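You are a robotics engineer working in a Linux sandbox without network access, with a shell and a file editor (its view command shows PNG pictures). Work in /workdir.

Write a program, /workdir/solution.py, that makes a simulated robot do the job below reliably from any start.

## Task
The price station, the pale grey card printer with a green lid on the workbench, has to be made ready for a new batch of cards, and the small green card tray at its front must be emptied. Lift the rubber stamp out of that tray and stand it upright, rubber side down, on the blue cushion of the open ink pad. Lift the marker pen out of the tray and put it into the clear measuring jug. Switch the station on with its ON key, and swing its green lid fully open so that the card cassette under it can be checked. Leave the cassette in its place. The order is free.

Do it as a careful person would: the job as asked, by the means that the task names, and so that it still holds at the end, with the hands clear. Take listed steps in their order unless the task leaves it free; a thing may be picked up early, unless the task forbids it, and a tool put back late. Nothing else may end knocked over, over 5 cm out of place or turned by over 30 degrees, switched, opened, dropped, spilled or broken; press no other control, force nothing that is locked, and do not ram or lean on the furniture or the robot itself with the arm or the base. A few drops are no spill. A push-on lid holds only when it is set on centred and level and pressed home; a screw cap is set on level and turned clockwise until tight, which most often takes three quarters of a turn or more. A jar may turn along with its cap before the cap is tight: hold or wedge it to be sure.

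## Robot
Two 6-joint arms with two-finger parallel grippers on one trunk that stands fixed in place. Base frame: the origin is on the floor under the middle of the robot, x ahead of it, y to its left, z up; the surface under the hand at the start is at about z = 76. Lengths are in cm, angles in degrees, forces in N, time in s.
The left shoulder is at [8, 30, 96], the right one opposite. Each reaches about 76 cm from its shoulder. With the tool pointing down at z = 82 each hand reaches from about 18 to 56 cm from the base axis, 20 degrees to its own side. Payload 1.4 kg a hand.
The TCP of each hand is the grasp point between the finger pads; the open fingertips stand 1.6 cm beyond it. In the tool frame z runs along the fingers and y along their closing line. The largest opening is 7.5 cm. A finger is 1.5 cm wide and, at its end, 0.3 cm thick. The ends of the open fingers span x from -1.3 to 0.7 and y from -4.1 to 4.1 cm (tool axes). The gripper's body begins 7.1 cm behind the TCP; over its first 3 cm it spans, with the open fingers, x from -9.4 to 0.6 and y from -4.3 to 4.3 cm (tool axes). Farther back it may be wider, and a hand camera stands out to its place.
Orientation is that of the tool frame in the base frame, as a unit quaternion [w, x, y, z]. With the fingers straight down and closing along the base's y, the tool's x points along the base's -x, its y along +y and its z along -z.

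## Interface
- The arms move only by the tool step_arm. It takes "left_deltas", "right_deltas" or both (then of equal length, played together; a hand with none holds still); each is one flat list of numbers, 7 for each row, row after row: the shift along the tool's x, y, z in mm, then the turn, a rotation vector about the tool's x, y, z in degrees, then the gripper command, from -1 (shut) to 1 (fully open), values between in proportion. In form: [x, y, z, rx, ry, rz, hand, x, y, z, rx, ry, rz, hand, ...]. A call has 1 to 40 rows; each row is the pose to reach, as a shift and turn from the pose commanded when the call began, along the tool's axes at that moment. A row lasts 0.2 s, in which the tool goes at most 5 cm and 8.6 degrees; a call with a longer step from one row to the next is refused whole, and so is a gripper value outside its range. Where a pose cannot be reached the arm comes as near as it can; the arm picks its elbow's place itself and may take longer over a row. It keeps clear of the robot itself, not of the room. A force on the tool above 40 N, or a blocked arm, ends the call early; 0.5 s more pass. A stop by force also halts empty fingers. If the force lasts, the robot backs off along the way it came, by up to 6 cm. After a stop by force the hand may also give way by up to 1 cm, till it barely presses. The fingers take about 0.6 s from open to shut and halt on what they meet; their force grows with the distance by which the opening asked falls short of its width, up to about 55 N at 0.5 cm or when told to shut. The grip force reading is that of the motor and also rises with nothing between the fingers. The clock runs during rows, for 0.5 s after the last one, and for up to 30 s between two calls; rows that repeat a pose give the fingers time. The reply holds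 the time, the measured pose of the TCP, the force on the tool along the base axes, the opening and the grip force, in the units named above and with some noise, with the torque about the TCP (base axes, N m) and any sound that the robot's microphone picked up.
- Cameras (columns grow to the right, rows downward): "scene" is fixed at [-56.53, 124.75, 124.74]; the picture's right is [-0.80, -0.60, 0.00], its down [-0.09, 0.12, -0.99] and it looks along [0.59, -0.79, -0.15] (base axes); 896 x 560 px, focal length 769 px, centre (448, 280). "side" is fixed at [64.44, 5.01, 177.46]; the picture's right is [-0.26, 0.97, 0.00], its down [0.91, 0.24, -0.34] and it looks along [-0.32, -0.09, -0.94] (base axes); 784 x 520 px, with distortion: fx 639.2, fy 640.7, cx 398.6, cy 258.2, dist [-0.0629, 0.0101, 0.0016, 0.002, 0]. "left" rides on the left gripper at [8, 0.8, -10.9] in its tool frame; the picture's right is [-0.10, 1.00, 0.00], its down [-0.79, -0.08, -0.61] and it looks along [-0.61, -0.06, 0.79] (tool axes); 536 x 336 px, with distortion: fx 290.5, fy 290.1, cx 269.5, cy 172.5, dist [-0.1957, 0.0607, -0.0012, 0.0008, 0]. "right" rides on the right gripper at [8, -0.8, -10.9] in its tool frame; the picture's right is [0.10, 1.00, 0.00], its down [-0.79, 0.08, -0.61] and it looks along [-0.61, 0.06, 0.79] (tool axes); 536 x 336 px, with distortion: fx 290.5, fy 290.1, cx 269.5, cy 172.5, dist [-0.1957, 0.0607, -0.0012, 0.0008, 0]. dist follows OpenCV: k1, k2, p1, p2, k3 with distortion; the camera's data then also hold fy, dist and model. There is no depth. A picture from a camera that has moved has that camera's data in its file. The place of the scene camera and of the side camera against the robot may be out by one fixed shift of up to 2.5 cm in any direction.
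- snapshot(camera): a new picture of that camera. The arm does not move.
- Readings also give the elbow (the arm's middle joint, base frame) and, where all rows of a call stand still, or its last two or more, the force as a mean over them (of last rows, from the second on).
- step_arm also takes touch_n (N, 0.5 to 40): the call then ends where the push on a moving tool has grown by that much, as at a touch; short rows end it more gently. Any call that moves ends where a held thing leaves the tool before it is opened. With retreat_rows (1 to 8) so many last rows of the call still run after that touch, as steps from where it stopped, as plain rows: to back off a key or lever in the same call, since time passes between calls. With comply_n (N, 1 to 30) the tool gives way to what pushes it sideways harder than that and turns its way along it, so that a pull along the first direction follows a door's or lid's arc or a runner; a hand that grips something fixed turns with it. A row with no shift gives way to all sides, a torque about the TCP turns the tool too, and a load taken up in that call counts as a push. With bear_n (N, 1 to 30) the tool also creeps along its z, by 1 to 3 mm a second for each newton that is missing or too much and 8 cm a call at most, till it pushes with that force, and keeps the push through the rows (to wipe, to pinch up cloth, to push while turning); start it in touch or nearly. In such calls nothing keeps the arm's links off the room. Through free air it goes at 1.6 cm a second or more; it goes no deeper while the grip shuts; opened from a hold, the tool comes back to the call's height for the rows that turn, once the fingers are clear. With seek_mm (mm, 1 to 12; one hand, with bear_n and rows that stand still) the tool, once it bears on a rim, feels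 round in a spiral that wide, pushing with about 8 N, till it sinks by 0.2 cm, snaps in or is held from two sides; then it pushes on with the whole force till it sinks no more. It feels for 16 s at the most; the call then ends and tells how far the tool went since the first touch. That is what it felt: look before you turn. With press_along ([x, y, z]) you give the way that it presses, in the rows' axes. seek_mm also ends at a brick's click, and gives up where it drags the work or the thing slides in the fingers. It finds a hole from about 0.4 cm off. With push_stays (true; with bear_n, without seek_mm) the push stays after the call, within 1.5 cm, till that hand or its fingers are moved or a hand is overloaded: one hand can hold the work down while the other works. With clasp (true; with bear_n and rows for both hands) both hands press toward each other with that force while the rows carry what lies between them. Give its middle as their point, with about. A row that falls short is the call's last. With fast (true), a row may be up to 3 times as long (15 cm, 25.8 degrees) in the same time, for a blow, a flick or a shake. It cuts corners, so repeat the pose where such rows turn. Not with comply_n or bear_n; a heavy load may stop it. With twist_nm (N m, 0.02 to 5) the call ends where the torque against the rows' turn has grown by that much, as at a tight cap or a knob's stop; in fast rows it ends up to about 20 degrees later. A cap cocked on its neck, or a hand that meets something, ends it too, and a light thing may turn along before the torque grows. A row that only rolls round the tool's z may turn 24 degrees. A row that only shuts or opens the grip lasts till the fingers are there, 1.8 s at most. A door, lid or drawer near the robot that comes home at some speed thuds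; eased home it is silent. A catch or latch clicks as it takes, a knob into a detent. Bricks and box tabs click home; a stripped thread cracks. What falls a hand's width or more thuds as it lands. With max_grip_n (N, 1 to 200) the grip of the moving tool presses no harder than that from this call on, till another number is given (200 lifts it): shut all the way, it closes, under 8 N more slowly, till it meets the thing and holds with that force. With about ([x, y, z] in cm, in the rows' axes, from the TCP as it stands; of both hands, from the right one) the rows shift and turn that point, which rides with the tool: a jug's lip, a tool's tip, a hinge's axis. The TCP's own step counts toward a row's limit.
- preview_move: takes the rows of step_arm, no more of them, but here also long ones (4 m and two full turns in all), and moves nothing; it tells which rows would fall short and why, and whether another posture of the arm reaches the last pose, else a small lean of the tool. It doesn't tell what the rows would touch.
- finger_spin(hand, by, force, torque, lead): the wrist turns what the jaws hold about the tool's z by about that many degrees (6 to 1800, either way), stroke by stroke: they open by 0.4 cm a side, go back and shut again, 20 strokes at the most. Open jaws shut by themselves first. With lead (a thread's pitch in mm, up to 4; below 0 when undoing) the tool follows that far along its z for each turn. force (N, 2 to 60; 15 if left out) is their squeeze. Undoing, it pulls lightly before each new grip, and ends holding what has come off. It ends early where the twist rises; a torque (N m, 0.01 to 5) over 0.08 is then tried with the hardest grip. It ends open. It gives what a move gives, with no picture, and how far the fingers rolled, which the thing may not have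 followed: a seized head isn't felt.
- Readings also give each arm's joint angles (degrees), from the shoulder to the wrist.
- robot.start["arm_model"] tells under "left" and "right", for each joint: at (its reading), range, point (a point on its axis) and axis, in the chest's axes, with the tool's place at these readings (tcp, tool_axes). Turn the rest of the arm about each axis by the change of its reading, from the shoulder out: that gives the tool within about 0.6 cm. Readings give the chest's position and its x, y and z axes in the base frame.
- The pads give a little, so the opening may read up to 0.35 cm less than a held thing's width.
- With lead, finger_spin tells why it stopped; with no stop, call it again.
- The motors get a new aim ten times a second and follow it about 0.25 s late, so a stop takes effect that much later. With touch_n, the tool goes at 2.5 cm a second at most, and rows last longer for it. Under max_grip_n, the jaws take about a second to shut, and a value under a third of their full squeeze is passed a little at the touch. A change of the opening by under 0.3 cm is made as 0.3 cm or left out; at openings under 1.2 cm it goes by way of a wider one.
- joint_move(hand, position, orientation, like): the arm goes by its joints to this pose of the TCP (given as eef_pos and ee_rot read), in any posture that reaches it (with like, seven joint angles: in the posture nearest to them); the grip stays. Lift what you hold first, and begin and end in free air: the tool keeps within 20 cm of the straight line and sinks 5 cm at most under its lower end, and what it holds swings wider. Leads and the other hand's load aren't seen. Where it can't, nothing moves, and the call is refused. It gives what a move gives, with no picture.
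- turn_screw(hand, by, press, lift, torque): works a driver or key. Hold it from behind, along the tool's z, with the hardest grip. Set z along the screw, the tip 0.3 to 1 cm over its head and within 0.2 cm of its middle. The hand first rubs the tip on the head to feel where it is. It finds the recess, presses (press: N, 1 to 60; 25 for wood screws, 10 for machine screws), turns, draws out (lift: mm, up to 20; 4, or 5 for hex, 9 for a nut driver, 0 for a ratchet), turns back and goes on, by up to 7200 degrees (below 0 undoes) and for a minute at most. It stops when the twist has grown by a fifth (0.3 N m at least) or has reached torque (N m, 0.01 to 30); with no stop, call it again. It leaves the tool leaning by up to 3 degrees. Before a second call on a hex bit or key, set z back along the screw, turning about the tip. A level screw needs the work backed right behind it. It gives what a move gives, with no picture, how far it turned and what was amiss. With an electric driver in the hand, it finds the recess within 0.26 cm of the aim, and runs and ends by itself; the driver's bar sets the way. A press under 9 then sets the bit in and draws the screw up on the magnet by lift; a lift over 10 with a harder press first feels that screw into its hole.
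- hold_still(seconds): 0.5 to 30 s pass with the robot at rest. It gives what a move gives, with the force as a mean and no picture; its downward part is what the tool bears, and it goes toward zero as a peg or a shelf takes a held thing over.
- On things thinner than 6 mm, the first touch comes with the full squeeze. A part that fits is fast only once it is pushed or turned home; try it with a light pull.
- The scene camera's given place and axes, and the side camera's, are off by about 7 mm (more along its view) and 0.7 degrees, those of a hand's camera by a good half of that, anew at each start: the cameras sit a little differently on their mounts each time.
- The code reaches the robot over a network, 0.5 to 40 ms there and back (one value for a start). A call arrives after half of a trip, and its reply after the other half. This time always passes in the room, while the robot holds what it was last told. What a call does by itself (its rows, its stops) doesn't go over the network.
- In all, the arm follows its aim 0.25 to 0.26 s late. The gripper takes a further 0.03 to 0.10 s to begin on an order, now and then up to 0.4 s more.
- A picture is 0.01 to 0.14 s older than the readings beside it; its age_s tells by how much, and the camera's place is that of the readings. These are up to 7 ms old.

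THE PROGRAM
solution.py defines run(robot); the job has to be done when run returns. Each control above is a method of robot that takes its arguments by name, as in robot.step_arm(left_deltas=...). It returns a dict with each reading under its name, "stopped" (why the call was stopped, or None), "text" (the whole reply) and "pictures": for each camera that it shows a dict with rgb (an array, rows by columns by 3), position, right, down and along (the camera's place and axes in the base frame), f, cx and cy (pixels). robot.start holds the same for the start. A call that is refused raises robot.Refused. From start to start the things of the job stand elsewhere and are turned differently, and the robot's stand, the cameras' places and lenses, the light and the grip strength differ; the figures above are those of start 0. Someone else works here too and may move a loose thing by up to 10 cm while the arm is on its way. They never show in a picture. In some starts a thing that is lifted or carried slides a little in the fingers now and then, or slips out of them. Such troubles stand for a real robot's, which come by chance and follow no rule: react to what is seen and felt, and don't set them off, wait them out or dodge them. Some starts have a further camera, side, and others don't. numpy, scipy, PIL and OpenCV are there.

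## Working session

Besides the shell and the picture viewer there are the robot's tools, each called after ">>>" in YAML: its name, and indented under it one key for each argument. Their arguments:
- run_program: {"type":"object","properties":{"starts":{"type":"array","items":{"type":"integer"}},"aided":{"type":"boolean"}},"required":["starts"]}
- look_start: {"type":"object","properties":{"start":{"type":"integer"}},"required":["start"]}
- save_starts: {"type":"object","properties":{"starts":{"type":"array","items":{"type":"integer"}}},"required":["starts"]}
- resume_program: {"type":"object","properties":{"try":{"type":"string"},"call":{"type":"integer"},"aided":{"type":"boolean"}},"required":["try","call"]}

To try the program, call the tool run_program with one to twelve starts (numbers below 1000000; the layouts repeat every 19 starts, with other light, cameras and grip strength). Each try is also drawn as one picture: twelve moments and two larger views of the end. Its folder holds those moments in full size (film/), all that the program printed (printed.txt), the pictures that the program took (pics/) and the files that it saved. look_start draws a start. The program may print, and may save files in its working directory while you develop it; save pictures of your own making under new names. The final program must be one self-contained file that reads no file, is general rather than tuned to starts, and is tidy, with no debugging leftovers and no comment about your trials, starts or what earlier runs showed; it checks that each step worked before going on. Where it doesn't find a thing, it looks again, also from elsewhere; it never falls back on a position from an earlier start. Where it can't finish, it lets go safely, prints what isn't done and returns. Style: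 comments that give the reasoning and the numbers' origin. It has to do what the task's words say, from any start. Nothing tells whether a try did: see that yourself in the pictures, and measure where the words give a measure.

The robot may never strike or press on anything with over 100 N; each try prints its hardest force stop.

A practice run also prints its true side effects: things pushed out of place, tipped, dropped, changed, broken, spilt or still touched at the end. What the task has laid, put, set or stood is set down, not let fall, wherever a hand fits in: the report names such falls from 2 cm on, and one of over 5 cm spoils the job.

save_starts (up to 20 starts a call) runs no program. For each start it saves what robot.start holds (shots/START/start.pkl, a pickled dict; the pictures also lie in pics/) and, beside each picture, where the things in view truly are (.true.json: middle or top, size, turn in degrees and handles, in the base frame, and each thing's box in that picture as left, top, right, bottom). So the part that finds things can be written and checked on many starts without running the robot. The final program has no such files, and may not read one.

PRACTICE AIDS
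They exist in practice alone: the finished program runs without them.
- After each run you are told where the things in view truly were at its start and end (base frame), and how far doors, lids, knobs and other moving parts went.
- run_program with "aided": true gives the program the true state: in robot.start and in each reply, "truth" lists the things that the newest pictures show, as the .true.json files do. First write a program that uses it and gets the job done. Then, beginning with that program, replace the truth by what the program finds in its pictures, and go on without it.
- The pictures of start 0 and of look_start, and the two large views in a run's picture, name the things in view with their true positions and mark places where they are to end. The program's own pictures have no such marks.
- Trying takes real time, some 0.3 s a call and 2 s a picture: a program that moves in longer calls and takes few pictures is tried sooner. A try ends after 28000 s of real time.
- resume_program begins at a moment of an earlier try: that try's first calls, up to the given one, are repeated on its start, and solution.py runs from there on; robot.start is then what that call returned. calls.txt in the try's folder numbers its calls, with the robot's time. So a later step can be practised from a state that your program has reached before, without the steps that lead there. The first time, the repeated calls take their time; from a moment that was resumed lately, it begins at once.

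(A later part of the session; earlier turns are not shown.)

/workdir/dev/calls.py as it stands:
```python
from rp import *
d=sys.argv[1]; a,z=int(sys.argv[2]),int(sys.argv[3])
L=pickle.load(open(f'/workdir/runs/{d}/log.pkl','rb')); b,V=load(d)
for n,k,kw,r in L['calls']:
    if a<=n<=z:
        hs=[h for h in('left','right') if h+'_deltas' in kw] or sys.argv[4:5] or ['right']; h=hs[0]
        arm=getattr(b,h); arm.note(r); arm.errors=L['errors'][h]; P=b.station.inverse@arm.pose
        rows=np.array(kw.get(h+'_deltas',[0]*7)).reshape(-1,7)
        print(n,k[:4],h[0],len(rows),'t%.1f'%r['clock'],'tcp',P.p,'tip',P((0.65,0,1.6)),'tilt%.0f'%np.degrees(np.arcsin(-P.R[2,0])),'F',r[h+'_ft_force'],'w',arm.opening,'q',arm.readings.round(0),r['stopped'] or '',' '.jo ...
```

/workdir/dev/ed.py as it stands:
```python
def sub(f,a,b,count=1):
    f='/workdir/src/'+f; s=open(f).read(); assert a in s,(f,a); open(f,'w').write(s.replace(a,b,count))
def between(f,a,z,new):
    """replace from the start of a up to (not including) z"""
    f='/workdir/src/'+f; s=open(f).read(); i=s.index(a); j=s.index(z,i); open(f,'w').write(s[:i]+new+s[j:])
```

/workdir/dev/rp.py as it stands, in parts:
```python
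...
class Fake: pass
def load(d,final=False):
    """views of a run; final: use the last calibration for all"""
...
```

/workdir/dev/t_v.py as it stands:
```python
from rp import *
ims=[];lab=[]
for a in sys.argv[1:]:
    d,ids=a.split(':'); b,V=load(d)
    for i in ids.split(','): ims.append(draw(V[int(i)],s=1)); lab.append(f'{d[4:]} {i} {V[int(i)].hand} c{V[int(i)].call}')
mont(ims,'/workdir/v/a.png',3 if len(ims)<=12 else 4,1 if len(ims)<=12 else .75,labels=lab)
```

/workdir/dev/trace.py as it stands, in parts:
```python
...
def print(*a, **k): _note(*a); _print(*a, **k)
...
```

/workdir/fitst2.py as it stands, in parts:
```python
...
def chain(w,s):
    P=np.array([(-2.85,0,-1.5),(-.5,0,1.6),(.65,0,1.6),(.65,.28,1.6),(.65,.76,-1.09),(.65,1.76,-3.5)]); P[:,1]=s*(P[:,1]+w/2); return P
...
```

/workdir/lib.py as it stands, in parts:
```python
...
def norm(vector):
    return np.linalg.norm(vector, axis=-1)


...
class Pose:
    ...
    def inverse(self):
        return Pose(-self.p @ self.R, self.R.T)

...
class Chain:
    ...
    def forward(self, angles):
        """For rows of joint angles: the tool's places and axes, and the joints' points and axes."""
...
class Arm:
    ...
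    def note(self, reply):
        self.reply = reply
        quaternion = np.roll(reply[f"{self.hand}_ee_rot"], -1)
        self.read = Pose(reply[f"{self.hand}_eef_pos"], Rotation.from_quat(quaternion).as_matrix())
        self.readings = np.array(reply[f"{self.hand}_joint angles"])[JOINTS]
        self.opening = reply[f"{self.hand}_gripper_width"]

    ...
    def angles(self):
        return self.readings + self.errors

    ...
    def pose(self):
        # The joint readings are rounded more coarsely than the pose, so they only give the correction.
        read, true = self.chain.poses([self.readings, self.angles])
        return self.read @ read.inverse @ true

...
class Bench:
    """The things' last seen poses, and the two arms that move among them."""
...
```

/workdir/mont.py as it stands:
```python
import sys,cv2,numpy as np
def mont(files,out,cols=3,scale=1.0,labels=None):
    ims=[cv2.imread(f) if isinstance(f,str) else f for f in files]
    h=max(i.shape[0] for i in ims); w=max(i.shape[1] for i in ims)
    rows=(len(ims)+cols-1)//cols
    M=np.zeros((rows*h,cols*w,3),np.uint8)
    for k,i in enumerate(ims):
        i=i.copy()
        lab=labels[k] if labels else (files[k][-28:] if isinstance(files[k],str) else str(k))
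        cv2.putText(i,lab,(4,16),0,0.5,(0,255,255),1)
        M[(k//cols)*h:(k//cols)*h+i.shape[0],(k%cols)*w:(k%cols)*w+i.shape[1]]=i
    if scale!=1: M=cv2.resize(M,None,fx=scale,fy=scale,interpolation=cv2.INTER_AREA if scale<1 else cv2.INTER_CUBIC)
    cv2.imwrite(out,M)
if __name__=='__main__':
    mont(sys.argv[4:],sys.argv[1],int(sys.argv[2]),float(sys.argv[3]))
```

```bash
cd /workdir; head -75 runs/013_start8/trace.txt | cut -c1-150
```

```text
32 calibrated 60.2 -11.9 75.8 0.2 1.1 0.3 -0.7 -0.2 2.2 -3.4 | -0.4 0.5 -0.5 0.5 -0.2 0.8
35 spot rubber stamp v6 True 54.1 -14.2 78.0 1.3 0.9
39 spot ink pad v7 True 32.2 19.8 77.4 44.0 0.0
43 spot marker pen v8 True 50.8 -8.5 79.2 1.0 0.0
43 spot measuring jug v8 True 63.7 22.5 76.0 -0.0 0.0
43 arrived marker pen False -12.8 -31.0 3.2
55 plan marker pen 0.69 right -2.9 0.0 1.0 46.0 -6.0 76.8 72.0
60 spot marker pen v12 True 50.8 -8.4 79.2 0.6 0.3
   [call 69 step_arm stopped: stopped in row 6 (right hand): the held thing left the tool; the commanded pose is now the measured one]
Looking again: the right arm was stopped: stopped in row 6 (right hand): the held thing left the tool; the commanded pose is now the measured one.
73 spot marker pen v13 False False
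76 spot marker pen v14 True 48.5 -9.6 78.9 8.7 0.2
76 spot measuring jug v14 False False
80 spot measuring jug v15 True 64.1 21.9 75.9 -0.0 0.2
80 arrived marker pen False -15.6 -31.5 3.1
91 plan marker pen 0.67 right -2.9 0.0 1.0 43.0 -9.0 76.8 72.0
96 spot marker pen v19 False False
Looking again: the marker pen is not under the hand.
99 spot marker pen v20 True 48.5 -9.4 78.6 4.8 0.4
99 spot measuring jug v20 True 63.9 22.5 76.0 0.0 0.0
99 arrived marker pen False -15.4 -31.8 2.7
111 plan marker pen 0.69 right -2.9 0.0 1.0 46.0 -6.0 76.8 72.0
116 spot marker pen v24 False False
Looking again: the marker pen is not under the hand.
119 spot marker pen v25 True 48.7 -9.3 78.5 4.6 0.7
119 spot measuring jug v25 True 64.0 22.5 76.0 -0.0 0.1
119 arrived marker pen False -15.3 -31.8 2.5
131 plan marker pen 0.69 right -2.9 0.0 1.0 46.0 -6.0 76.8 72.0
136 spot marker pen v29 False False
Looking again: the marker pen is not under the hand.
139 spot marker pen v30 True 49.5 -9.4 79.0 4.4 0.2
139 spot measuring jug v30 True 64.0 22.5 76.0 -0.0 0.0
139 arrived marker pen False -14.5 -31.9 3.0
151 plan marker pen 0.69 right -2.9 0.0 1.0 46.0 -6.0 76.8 72.0
156 spot marker pen v34 False False
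Looking again: the marker pen is not under the hand.
159 spot marker pen v35 True 49.2 -9.5 79.1 4.4 0.6
159 spot measuring jug v35 True 63.9 22.5 76.0 -0.0 0.1
159 arrived marker pen False -14.7 -32.0 3.1
171 plan marker pen 0.68 right -2.9 0.0 1.0 46.0 -6.0 76.8 72.0
176 spot marker pen v39 False False
Looking again: the marker pen is not under the hand.
179 spot marker pen v40 True 49.5 -9.4 78.8 4.5 0.6
179 spot measuring jug v40 True 63.9 22.4 76.0 -0.0 0.0
179 arrived marker pen False -14.4 -31.8 2.8
191 plan marker pen 0.69 right -2.9 0.0 1.0 46.0 -6.0 76.8 72.0
196 spot marker pen v44 False False
Looking again: the marker pen is not under the hand.
199 spot marker pen v45 True 49.3 -9.5 79.0 4.4 0.2
199 spot measuring jug v45 True 63.9 22.5 76.0 -0.0 0.0
199 arrived marker pen False -14.7 -32.0 3.1
211 plan marker pen 0.68 right -2.9 0.0 1.0 46.0 -6.0 76.8 72.0
216 spot marker pen v49 False False
Looking again: the marker pen is not under the hand.
219 spot marker pen v50 True 49.5 -9.4 78.8 4.5 0.5
219 spot measuring jug v50 True 63.9 22.4 76.0 -0.0 0.0
219 arrived marker pen False -14.4 -31.8 2.8
222 spot rubber stamp v51 True 54.1 -14.3 78.0 1.1 0.8
222 spot ink pad v51 False False
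226 spot ink pad v52 True 32.4 19.8 77.3 44.0 0.2
226 arrived rubber stamp False -8.1 -39.7 0.8
226 plan rubber stamp 0.95 right -0.5 0.0 6.0 None
231 spot rubber stamp v53 True 53.9 -14.3 78.2 0.3 0.5
235 took rubber stamp 3.02
238 spot ink pad v54 False False
241 spot ink pad v55 True 32.2 19.9 77.5 44.3 0.1
243 load -0.6 0.0 5.9 0.2 149.0 -0.6 3.02
250 lowered 32.2 19.9 77.5 0.0
254 spot rubber stamp v57 True 32.7 19.8 77.1 44.6 0.2
254 spot ink pad v57 True 32.2 19.9 77.6 44.1 0.1
254 arrived rubber stamp True 0.3 -0.5 -0.4
Looking again: the price station does not look as it did.
Looking again: the price station does not look as it did.
Looking again: the price station does not look as it did.
Looking again: the price station does not look as it did.
```

View /workdir/runs/013_start8/film.png

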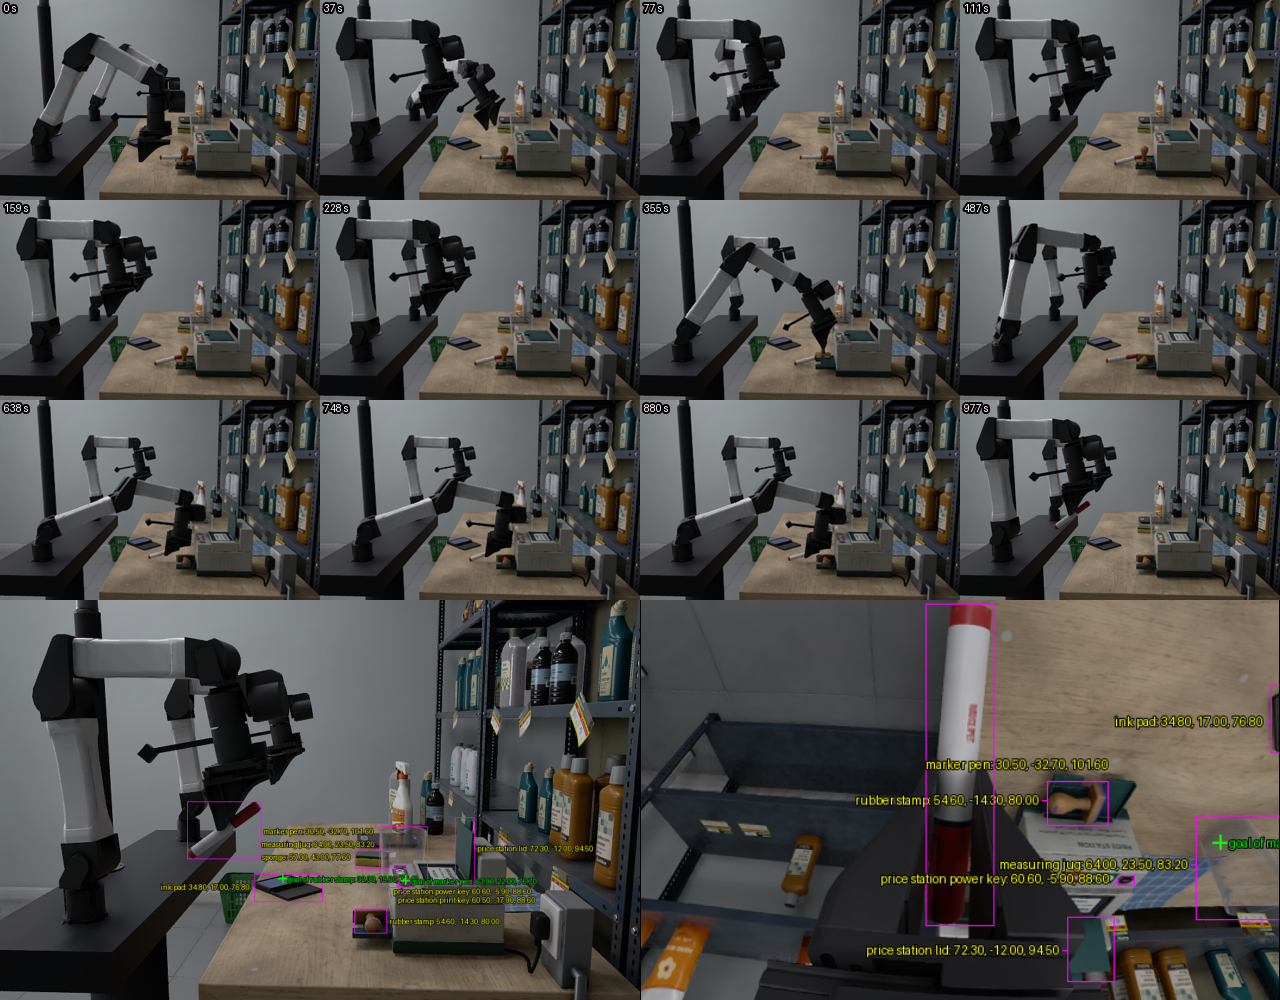

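```bash
cd /workdir/dev; tail -n +80 ../runs/013_start8/trace.txt | cut -c1-130 | head -42; python3 t_v.py 013_start8:12,13,14,19,20,58,59,71,73
```

```text
Looking again: the price station does not look as it did.
Looking again: the price station does not look as it did.
Looking again: the price station does not look as it did.
   [call 299 step_arm stopped: stopped in row 17 (right hand): the held thing left the tool; the commanded pose is now the measure
Looking again: the right arm was stopped: stopped in row 17 (right hand): the held thing left the tool; the commanded pose is now 
302 station v69 60.3 -12.2 75.9 -0.1
302 lid False
306 station v70 60.2 -12.0 76.0 -0.9
323 raised
326 station v71 60.7 -12.0 75.9 -0.3
326 lid True
329 spot marker pen v72 False False
332 spot marker pen v73 True 45.1 -6.5 77.2 4.8 0.4
332 spot measuring jug v73 False False
336 spot measuring jug v74 True 64.1 21.9 75.9 -0.0 0.2
336 arrived marker pen False -19.1 -28.4 1.3
347 plan marker pen 0.68 right 0.7 0.0 0.9 46.0 -6.0 76.8 72.0
352 spot marker pen v78 True 45.1 -6.6 77.6 -1.1 1.0
361 took marker pen 1.65
364 load 0.6 -0.1 1.1 0.2 -164.9 0.4 1.65
Looking again: the right hand stays 1.8 cm short of its aim.
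378 load 1.0 -0.1 0.8 -0.2 -162.8 0.3 1.65
Looking again: the right hand stays 1.0 cm short of its aim.
392 load 1.0 -0.1 0.6 -0.0 -160.8 0.4 1.65
Looking again: the right hand stays 1.3 cm short of its aim.
401 load 1.0 -0.1 0.5 0.1 -159.5 0.6 1.65
Looking again: the right hand stays 1.3 cm short of its aim.
410 load 1.1 -0.1 0.6 0.1 -157.1 0.8 1.65
Looking again: the right hand stays 1.8 cm short of its aim.
419 load 1.1 -0.0 0.4 0.0 -155.7 0.9 1.65
Looking again: the right hand stays 1.7 cm short of its aim.
428 load 1.1 -0.0 0.3 0.3 -154.8 1.0 1.65
Looking again: the right hand stays 2.2 cm short of its aim.
437 load 1.2 -0.0 0.2 0.3 -154.2 1.1 1.65
Looking again: the right hand stays 2.1 cm short of its aim.
446 load 1.2 -0.0 0.3 0.3 -152.7 1.1 1.63
Looking again: the right hand stays 2.2 cm short of its aim.
455 load 1.2 -0.0 0.1 0.4 -152.6 1.2 1.65
Looking again: the right hand stays 2.8 cm short of its aim.
464 load 1.2 -0.0 0.1 0.3 -152.2 1.3 1.65
Looking again: the right hand stays 2.8 cm short of its aim.
473 load 1.2 -0.0 0.2 0.4 -151.5 1.4 1.65
```

View /workdir/v/a.png

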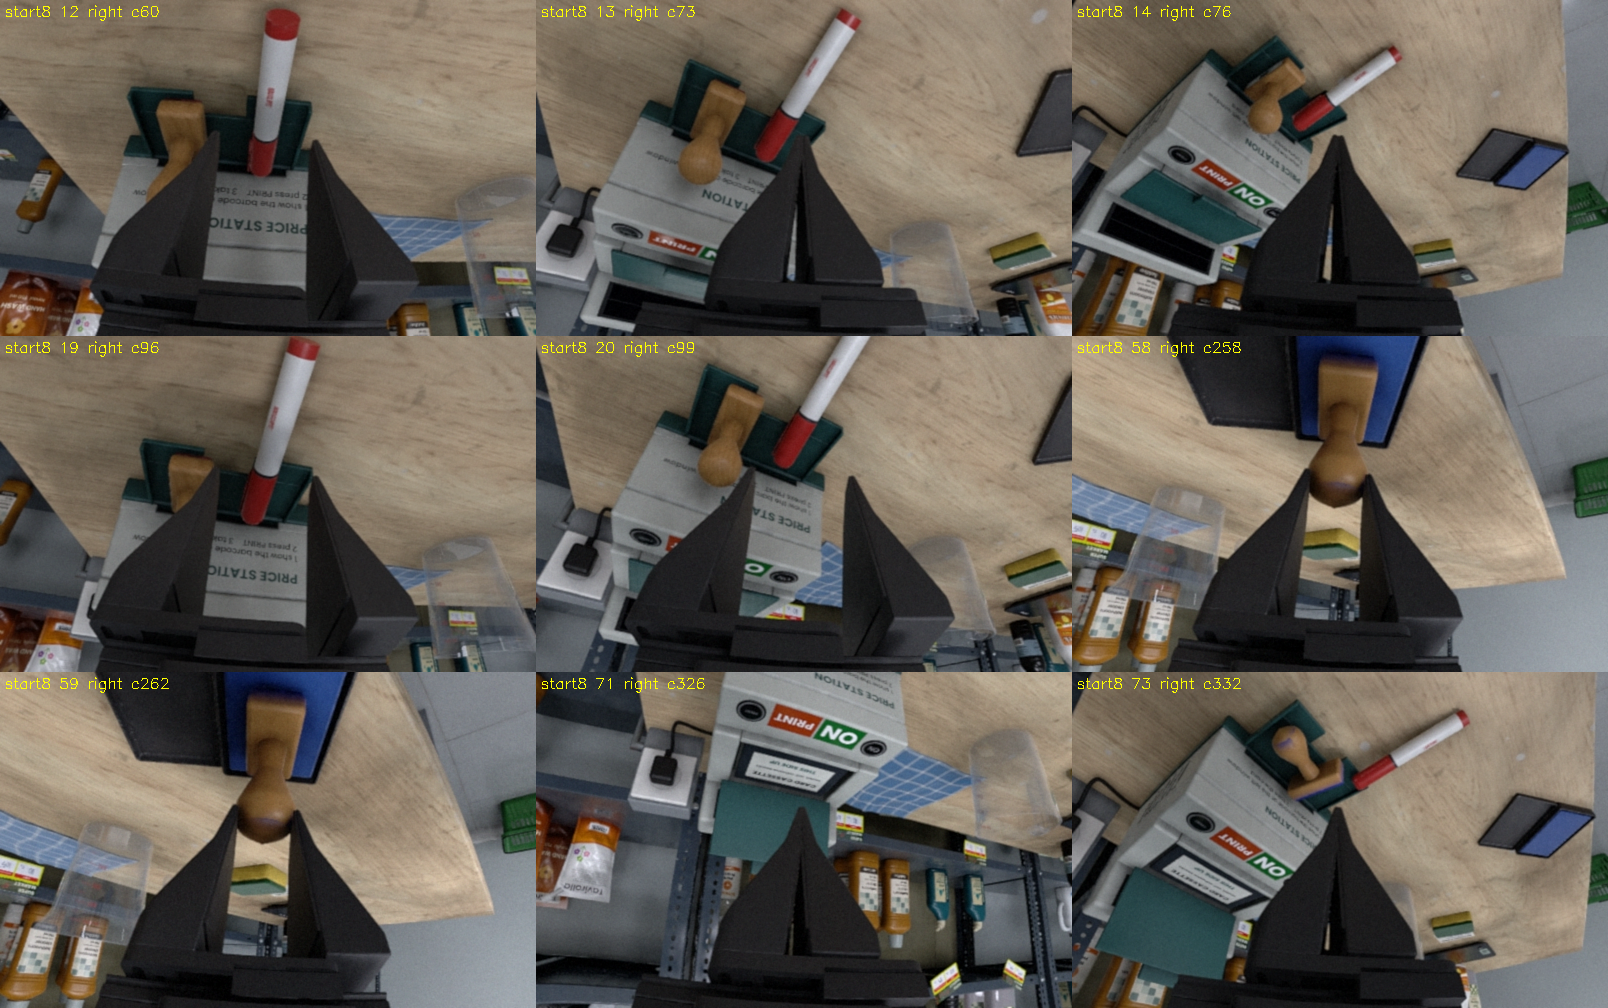

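```bash
cd /workdir/dev; python3 calls.py 013_start8 244 262 | cut -c1-260; cat > t_reach.py <<'E'
import pickle,glob,sys
for f in sorted(glob.glob(f'/workdir/runs/{sys.argv[1]}*/log.pkl')):
    L=pickle.load(open(f,'rb')); k=0
    for n,_,kw,r in L['calls']:
        for l in r['text'].split('\n'):
            if 'out of reach' in l:
                h=l.split()[0]; k+=1
                if k<=6: print(f.split('/')[-2],n,h,len(kw[h+'_deltas'])//7,[round(x) for x in r[h+'_joint angles']],l.split('(',1)[1][:110])
    if k>6: print('  ...',k)
E
python3 t_reach.py 01[23]
```

```text
244 step r 3 t367.9 tcp [-28.91  31.44  10.58] tip [-28.69  31.62   8.88] tilt31 F [-1.3, -4.2, -1.5] w 3.02 q [ 65.  51.  59.  39. 101.  16.]  
245 step r 4 t369.2 tcp [-29.03  31.49   8.77] tip [-28.82  31.67   7.06] tilt31 F [0.6, 1.2, 1.4] w 3.02 q [ 65.  52.  62.  36. 101.  17.]  
246 step r 2 t370.1 tcp [-29.19  31.44   8.41] tip [-29.    31.62   6.7 ] tilt31 F [-2.7, -3.4, 0.0] w 3.02 q [ 65.  52.  62.  36. 100.  17.]  
247 step r 5 t371.6 tcp [-29.04  31.8    7.53] tip [-28.84  32.     5.82] tilt32 F [0.7, 2.7, 3.2] w 3.02 q [ 65.  53.  64.  33. 101.  17.]  
248 step r 2 t373.3 tcp [-28.98  31.78   7.6 ] tip [-28.78  31.98   5.89] tilt32 F [1.7, 2.3, -0.3] w 6.52 q [ 65.  53.  63.  33. 101.  17.]  
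249 step r 3 t374.4 tcp [-29.43  30.9    7.54] tip [-29.26  31.03   5.82] tilt29 F [-0.3, -1.1, -1.7] w 6.52 q [ 65.  53.  63.  36. 101.  17.]  
250 step r 6 t375.6 tcp [-29.29  31.14   9.75] tip [-29.11  31.28   8.04] tilt30 F [2.0, 2.1, -0.8] w 6.52 q [ 65.  52.  59.  40. 101.  17.]  right hand out of reach, approached as far as the arm can: row 3 (row 3: the arm would mee
251 step r 28 t376.4 tcp [-29.3   31.14   9.75] tip [-29.12  31.28   8.04] tilt30 F [1.5, 2.2, -1.4] w 6.52 q [ 65.  52.  59.  40. 101.  17.]  right hand out of reach, approached as far as the arm can: row 1 (row 1: the arm would mee
252 step l 6 t377.2 tcp [-34.84  44.11  24.36] tip [-34.93  43.95  22.64] tilt22 F [1.7, 0.1, 2.4] w 7.5 q [-16. -20. 116.  73.  68. -39.]  left hand out of reach, approached as far as the arm can: row 1 (row 1: the arm would meet
253 hold r 1 t378.2 tcp [-29.3   31.15   9.77] tip [-29.12  31.29   8.06] tilt30 F [2.0, 2.1, -2.1] w 6.52 q [ 65.  52.  59.  40. 101.  17.]  
255 step r 2 t381.4 tcp [-29.37  31.08   9.89] tip [-29.19  31.22   8.17] tilt30 F [0.2, -2.6, -0.9] w 2.66 q [ 65.  52.  59.  41. 101.  17.]  
256 step r 17 t382.2 tcp [-29.37  31.08   9.9 ] tip [-29.19  31.22   8.18] tilt30 F [-0.2, -3.1, 0.3] w 2.66 q [ 65.  52.  59.  41. 101.  17.]  right hand out of reach, approached as far as the arm can: row 1 (row 1: the arm would mee
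257 hold r 1 t383.2 tcp [-29.37  31.09   9.91] tip [-29.19  31.23   8.19] tilt30 F [-0.7, -2.0, 0.4] w 2.66 q [ 65.  52.  59.  41. 101.  17.]  
259 step r 2 t385.1 tcp [-29.37  31.1    9.92] tip [-29.19  31.24   8.2 ] tilt30 F [-0.6, -1.9, -0.2] w 2.66 q [ 65.  52.  59.  41. 101.  17.]  
260 step r 17 t385.9 tcp [-29.37  31.11   9.93] tip [-29.19  31.25   8.21] tilt30 F [-0.2, -2.5, 1.2] w 2.66 q [ 65.  52.  59.  41. 101.  17.]  right hand out of reach, approached as far as the arm can: row 1 (row 1: the arm would mee
261 hold r 1 t386.9 tcp [-29.37  31.11   9.94] tip [-29.19  31.25   8.22] tilt30 F [0.3, -2.8, 1.4] w 2.66 q [ 65.  52.  59.  41. 101.  17.]  
013_start5 129 right 15 [-7, -1, 0, 87, 87, 89, -10] row 2: joint 4 at its end (1 is at the shoulder); short by 1.8 cm and 0.0 degrees)
013_start5 141 right 15 [-6, -1, 0, 86, 88, 89, -10] row 2: joint 4 at its end (1 is at the shoulder); short by 1.9 cm and 0.0 degrees)
013_start5 153 right 15 [-7, -1, 0, 87, 88, 89, -10] row 2: joint 4 at its end (1 is at the shoulder); short by 1.8 cm and 0.0 degrees)
013_start7 200 right 31 [64, 62, 0, 35, 53, 107, 32] row 29: the arm would meet the other arm; short by 0.9 cm and 1.0 degrees)
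013_start7 209 right 4 [64, 62, 0, 34, 53, 107, 32] row 1: the arm would meet the other arm; short by 1.5 cm and 2.0 degrees)
013_start7 218 right 4 [64, 62, 0, 34, 53, 107, 32] row 1: the arm would meet the other arm; short by 0.7 cm and 1.0 degrees)
013_start7 224 left 15 [-7, -7, 0, 99, 73, 87, -8] row 14: the arm would meet the other arm; short by 0.3 cm and 0.0 degrees)
013_start7 227 right 5 [64, 62, 0, 35, 53, 107, 32] row 1: the arm would meet the other arm; short by 0.9 cm and 1.0 degrees)
013_start7 228 right 5 [64, 62, 0, 35, 53, 107, 32] row 1: the arm would meet the other arm; short by 1.0 cm and 1.0 degrees)
  ... 27
013_start8 239 left 15 [-16, -20, 0, 116, 73, 68, -39] row 9: the arm would meet the other arm; short by 1.9 cm and 6.0 degrees)
013_start8 250 right 6 [65, 52, 0, 59, 40, 101, 17] row 3: the arm would meet the other arm; short by 0.5 cm and 0.0 degrees)
013_start8 251 right 28 [65, 52, 0, 59, 40, 101, 17] row 1: the arm would meet the other arm; short by 2.5 cm and 0.0 degrees)
013_start8 252 left 6 [-16, -20, 0, 116, 73, 68, -39] row 1: the arm would meet the other arm; short by 1.6 cm and 5.0 degrees)
013_start8 256 right 17 [65, 52, 0, 59, 41, 101, 17] row 1: the arm would meet the other arm; short by 2.4 cm and 0.0 degrees)
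013_start8 260 right 17 [65, 52, 0, 59, 41, 101, 17] row 1: the arm would meet the other arm; short by 2.5 cm and 0.0 degrees)
  ... 15
```

```bash
cd /workdir/dev; cat > t_arms.py <<'E'
from rp import *
def balls(arm):
    j=arm.chain.forward(arm.angles[None])[2][0]; T=arm.pose
    C=[*np.linspace(j[1],j[2],5),*np.linspace(j[2],j[3],5)[1:],j[4],j[5],*T([(-4.4,0,-16),(-4.4,0,-11),(-4.4,3,-8),(-4.4,-3,-8),(-1.5,0,-3),(2.5,0,-12),(8.5,0,-11.5)])]
    N=['up']*5+['fore']*4+['j5','j6','w16','w11','rail','rail','fing','stick','cam']
    return np.array(C),N
for d in sorted(glob.glob('/workdir/runs/0[01][923]_*')):
    d=d.split('/')[-1]; L=pickle.load(open(f'/workdir/runs/{d}/log.pkl','rb')); r=Fake(); r.start=L['start']; b=Bench(r); last=None; best=(99,)
    for n,_,kw,rep in L['calls']:
        for a in b.arms: a.note(rep)
        A,N=balls(b.left); B,_=balls(b.right); D=norm(A[:,None]-B); i,k=np.unravel_index(D.argmin(),D.shape)
        if 'meet the other' in rep['text']:
            s=f'{D.min():.1f} {N[i]} {N[k]}'
            if s!=last: print(d,n,'BLOCK',s,A[i].round(),B[k].round())
            last=s
        else: best=min(best,(round(D.min(),1),n,N[i],N[k]))
    print(d,'free min',best)
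print(b.left.pose.inverse(b.left.chain.forward(b.left.angles[None])[2][0]))
E
python3 t_arms.py; grep -n "stamp" ../runs/013_start5/trace.txt | head -14; sed -n 7,32p ../runs/013_start7/trace.txt | cut -c1-120;  python3 t_v.py 013_start5:23,24,26 013_start7:12,13,14,18,19,23
```

```text
2:38 spot rubber stamp v7 True 55.0 -18.5 78.4 2.2 0.5
27:122 spot rubber stamp v23 True 55.0 -18.4 78.4 2.0 0.6
30:126 arrived rubber stamp False -37.2 -13.8 0.7
31:126 plan rubber stamp 0.95 right -0.5 0.0 6.0 None
32:131 spot rubber stamp v25 False False
33:Looking again: the rubber stamp is not under the hand.
34:134 spot rubber stamp v26 True 55.0 -18.4 78.4 2.4 0.7
37:138 arrived rubber stamp False -37.2 -13.8 0.8
38:138 plan rubber stamp 0.95 right -0.5 0.0 6.0 None
39:143 spot rubber stamp v28 False False
40:Looking again: the rubber stamp is not under the hand.
41:146 spot rubber stamp v29 True 55.0 -18.4 78.4 2.2 0.5
44:150 arrived rubber stamp False -37.2 -13.8 0.8
45:150 plan rubber stamp 0.95 right -0.5 0.0 6.0 None
46 arrived marker pen False -4.2 -40.1 3.3
58 plan marker pen 0.73 right -2.9 0.0 1.0 40.0 -6.0 76.8 54.0
63 spot marker pen v13 True 44.9 -8.8 79.5 0.9 0.4
   [call 67 step_arm stopped: stopped in row 6 (right hand): the held thing left the tool; the commanded pose is now the
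Looking again: the right arm was stopped: stopped in row 6 (right hand): the held thing left the tool; the commanded pos
71 spot marker pen v14 True 42.5 -9.4 79.1 2.5 0.7
71 spot measuring jug v14 True 49.3 31.8 76.2 0.0 0.2
71 arrived marker pen False -6.8 -41.1 2.8
83 plan marker pen 0.79 right -2.9 0.0 1.0 40.0 -6.0 76.8 54.0
88 spot marker pen v18 False False
Looking again: the marker pen is not under the hand.
91 spot marker pen v19 True 42.4 -9.4 79.1 1.9 1.4
91 spot measuring jug v19 True 49.1 31.3 76.3 0.0 0.3
91 arrived marker pen False -6.7 -40.7 2.7
103 plan marker pen 0.84 right -2.9 0.0 1.0 40.0 -6.0 76.8 54.0
108 spot marker pen v23 False False
Looking again: the marker pen is not under the hand.
111 spot marker pen v24 True 42.4 -9.4 79.1 1.5 2.2
111 spot measuring jug v24 True 49.0 31.1 76.4 0.0 0.3
111 arrived marker pen False -6.7 -40.5 2.6
123 plan marker pen 0.91 right -2.9 0.0 1.0 40.0 -6.0 76.8 54.0
128 spot marker pen v28 True 42.8 -9.3 78.8 -2.6 3.0
132 took marker pen 1.57
135 load -2.3 -0.0 1.4 -0.3 171.7 -0.1 1.57
141 lowered 40.0 -6.0 76.8 0
144 spot marker pen v30 True 40.4 -5.6 76.9 53.8 0.0Traceback (most recent call last):
  File "/workdir/dev/t_arms.py", line 8, in <module>
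    d=d.split('/')[-1]; L=pickle.load(open(f'/workdir/runs/{d}/log.pkl','rb')); r=Fake(); r.start=L['start']; b=Bench(r); last=None; best=(99,)
                                                                                                  ~^^^^^^^^^
TypeError: list indices must be integers or slices, not str
```

View /workdir/v/a.png

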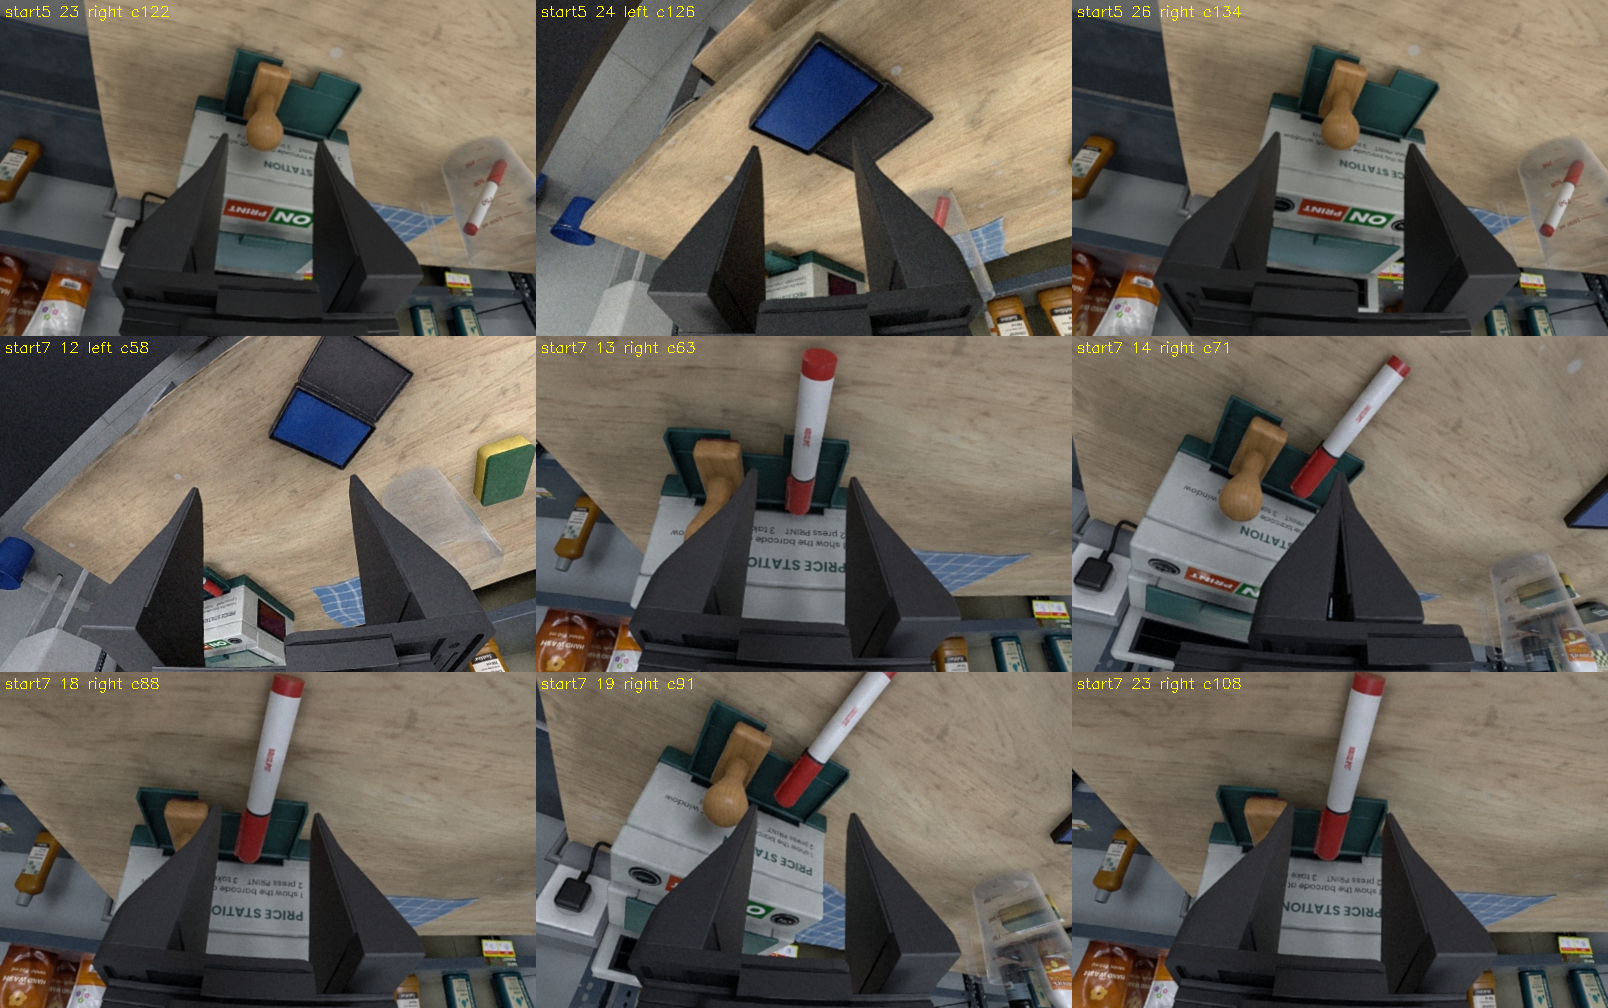

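```bash
cd /workdir/dev; sed -i "s#runs/0\[01\]\[923\]_\*')):#runs/01[23]_*')+glob.glob('/workdir/runs/009_*')):#" t_arms.py; python3 t_arms.py; cd ..; python3 mont.py v/a.png 3 0.6 $(for s in 0 1 2 4 5 6 8 9 11; do ls shots/$s/pics/*scene.png; done)
```

```text
009_start0 118 BLOCK 8.2 cam j5 [ 43.  16. 114.] [ 38.   9. 115.]
009_start0 free min (np.float64(6.9), 109, 'cam', 'rail')
012_start0 free min (np.float64(10.6), 177, 'cam', 'fing')
012_start1 free min (np.float64(11.9), 106, 'cam', 'rail')
012_start2 free min (np.float64(11.1), 102, 'cam', 'rail')
012_start3 free min (np.float64(12.1), 97, 'stick', 'rail')
013_start3 free min (np.float64(18.3), 114, 'rail', 'rail')
013_start4 free min (np.float64(11.8), 104, 'cam', 'fing')
013_start5 free min (np.float64(12.8), 177, 'fing', 'rail')
013_start6 free min (np.float64(12.7), 98, 'cam', 'rail')
013_start7 200 BLOCK 9.0 rail j5 [ 33.  29. 111.] [ 31.  21. 107.]
013_start7 209 BLOCK 9.3 rail j5 [ 33.  30. 112.] [ 31.  21. 107.]
013_start7 218 BLOCK 9.6 rail j5 [ 33.  30. 112.] [ 31.  22. 107.]
013_start7 224 BLOCK 9.7 rail j5 [ 33.  30. 112.] [ 31.  22. 107.]
013_start7 262 BLOCK 9.3 rail j5 [ 33.  30. 111.] [ 31.  22. 107.]
013_start7 271 BLOCK 9.7 rail j5 [ 34.  30. 112.] [ 31.  22. 107.]
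013_start7 307 BLOCK 9.3 rail j5 [ 34.  29. 111.] [ 31.  22. 107.]
013_start7 316 BLOCK 10.2 rail j5 [ 33.  30. 112.] [ 30.  22. 106.]
013_start7 317 BLOCK 10.4 rail j5 [ 33.  30. 112.] [ 30.  22. 106.]
013_start7 347 BLOCK 9.7 rail j5 [ 34.  30. 111.] [ 31.  22. 106.]
013_start7 356 BLOCK 10.1 rail j5 [ 34.  30. 112.] [ 30.  22. 106.]
013_start7 359 BLOCK 10.2 rail j5 [ 34.  30. 112.] [ 30.  22. 106.]
013_start7 free min (np.float64(9.0), 201, 'rail', 'j5')
013_start8 239 BLOCK 12.1 rail j5 [ 26.  30. 110.] [ 29.  19. 106.]
013_start8 264 BLOCK 12.0 rail j5 [ 26.  30. 110.] [ 29.  20. 105.]
013_start8 296 BLOCK 11.9 rail j5 [ 26.  30. 110.] [ 29.  20. 105.]
013_start8 free min (np.float64(11.9), 244, 'rail', 'j5')
[[ 25.31  -0.28   6.94]
 [ 22.67  -0.36   3.23]
 [ 20.78  -1.84 -23.07]
 [ -4.39  -0.47 -24.04]
 [ -8.32   0.21 -16.67]
 [ -4.38  -0.02 -13.13]]
```

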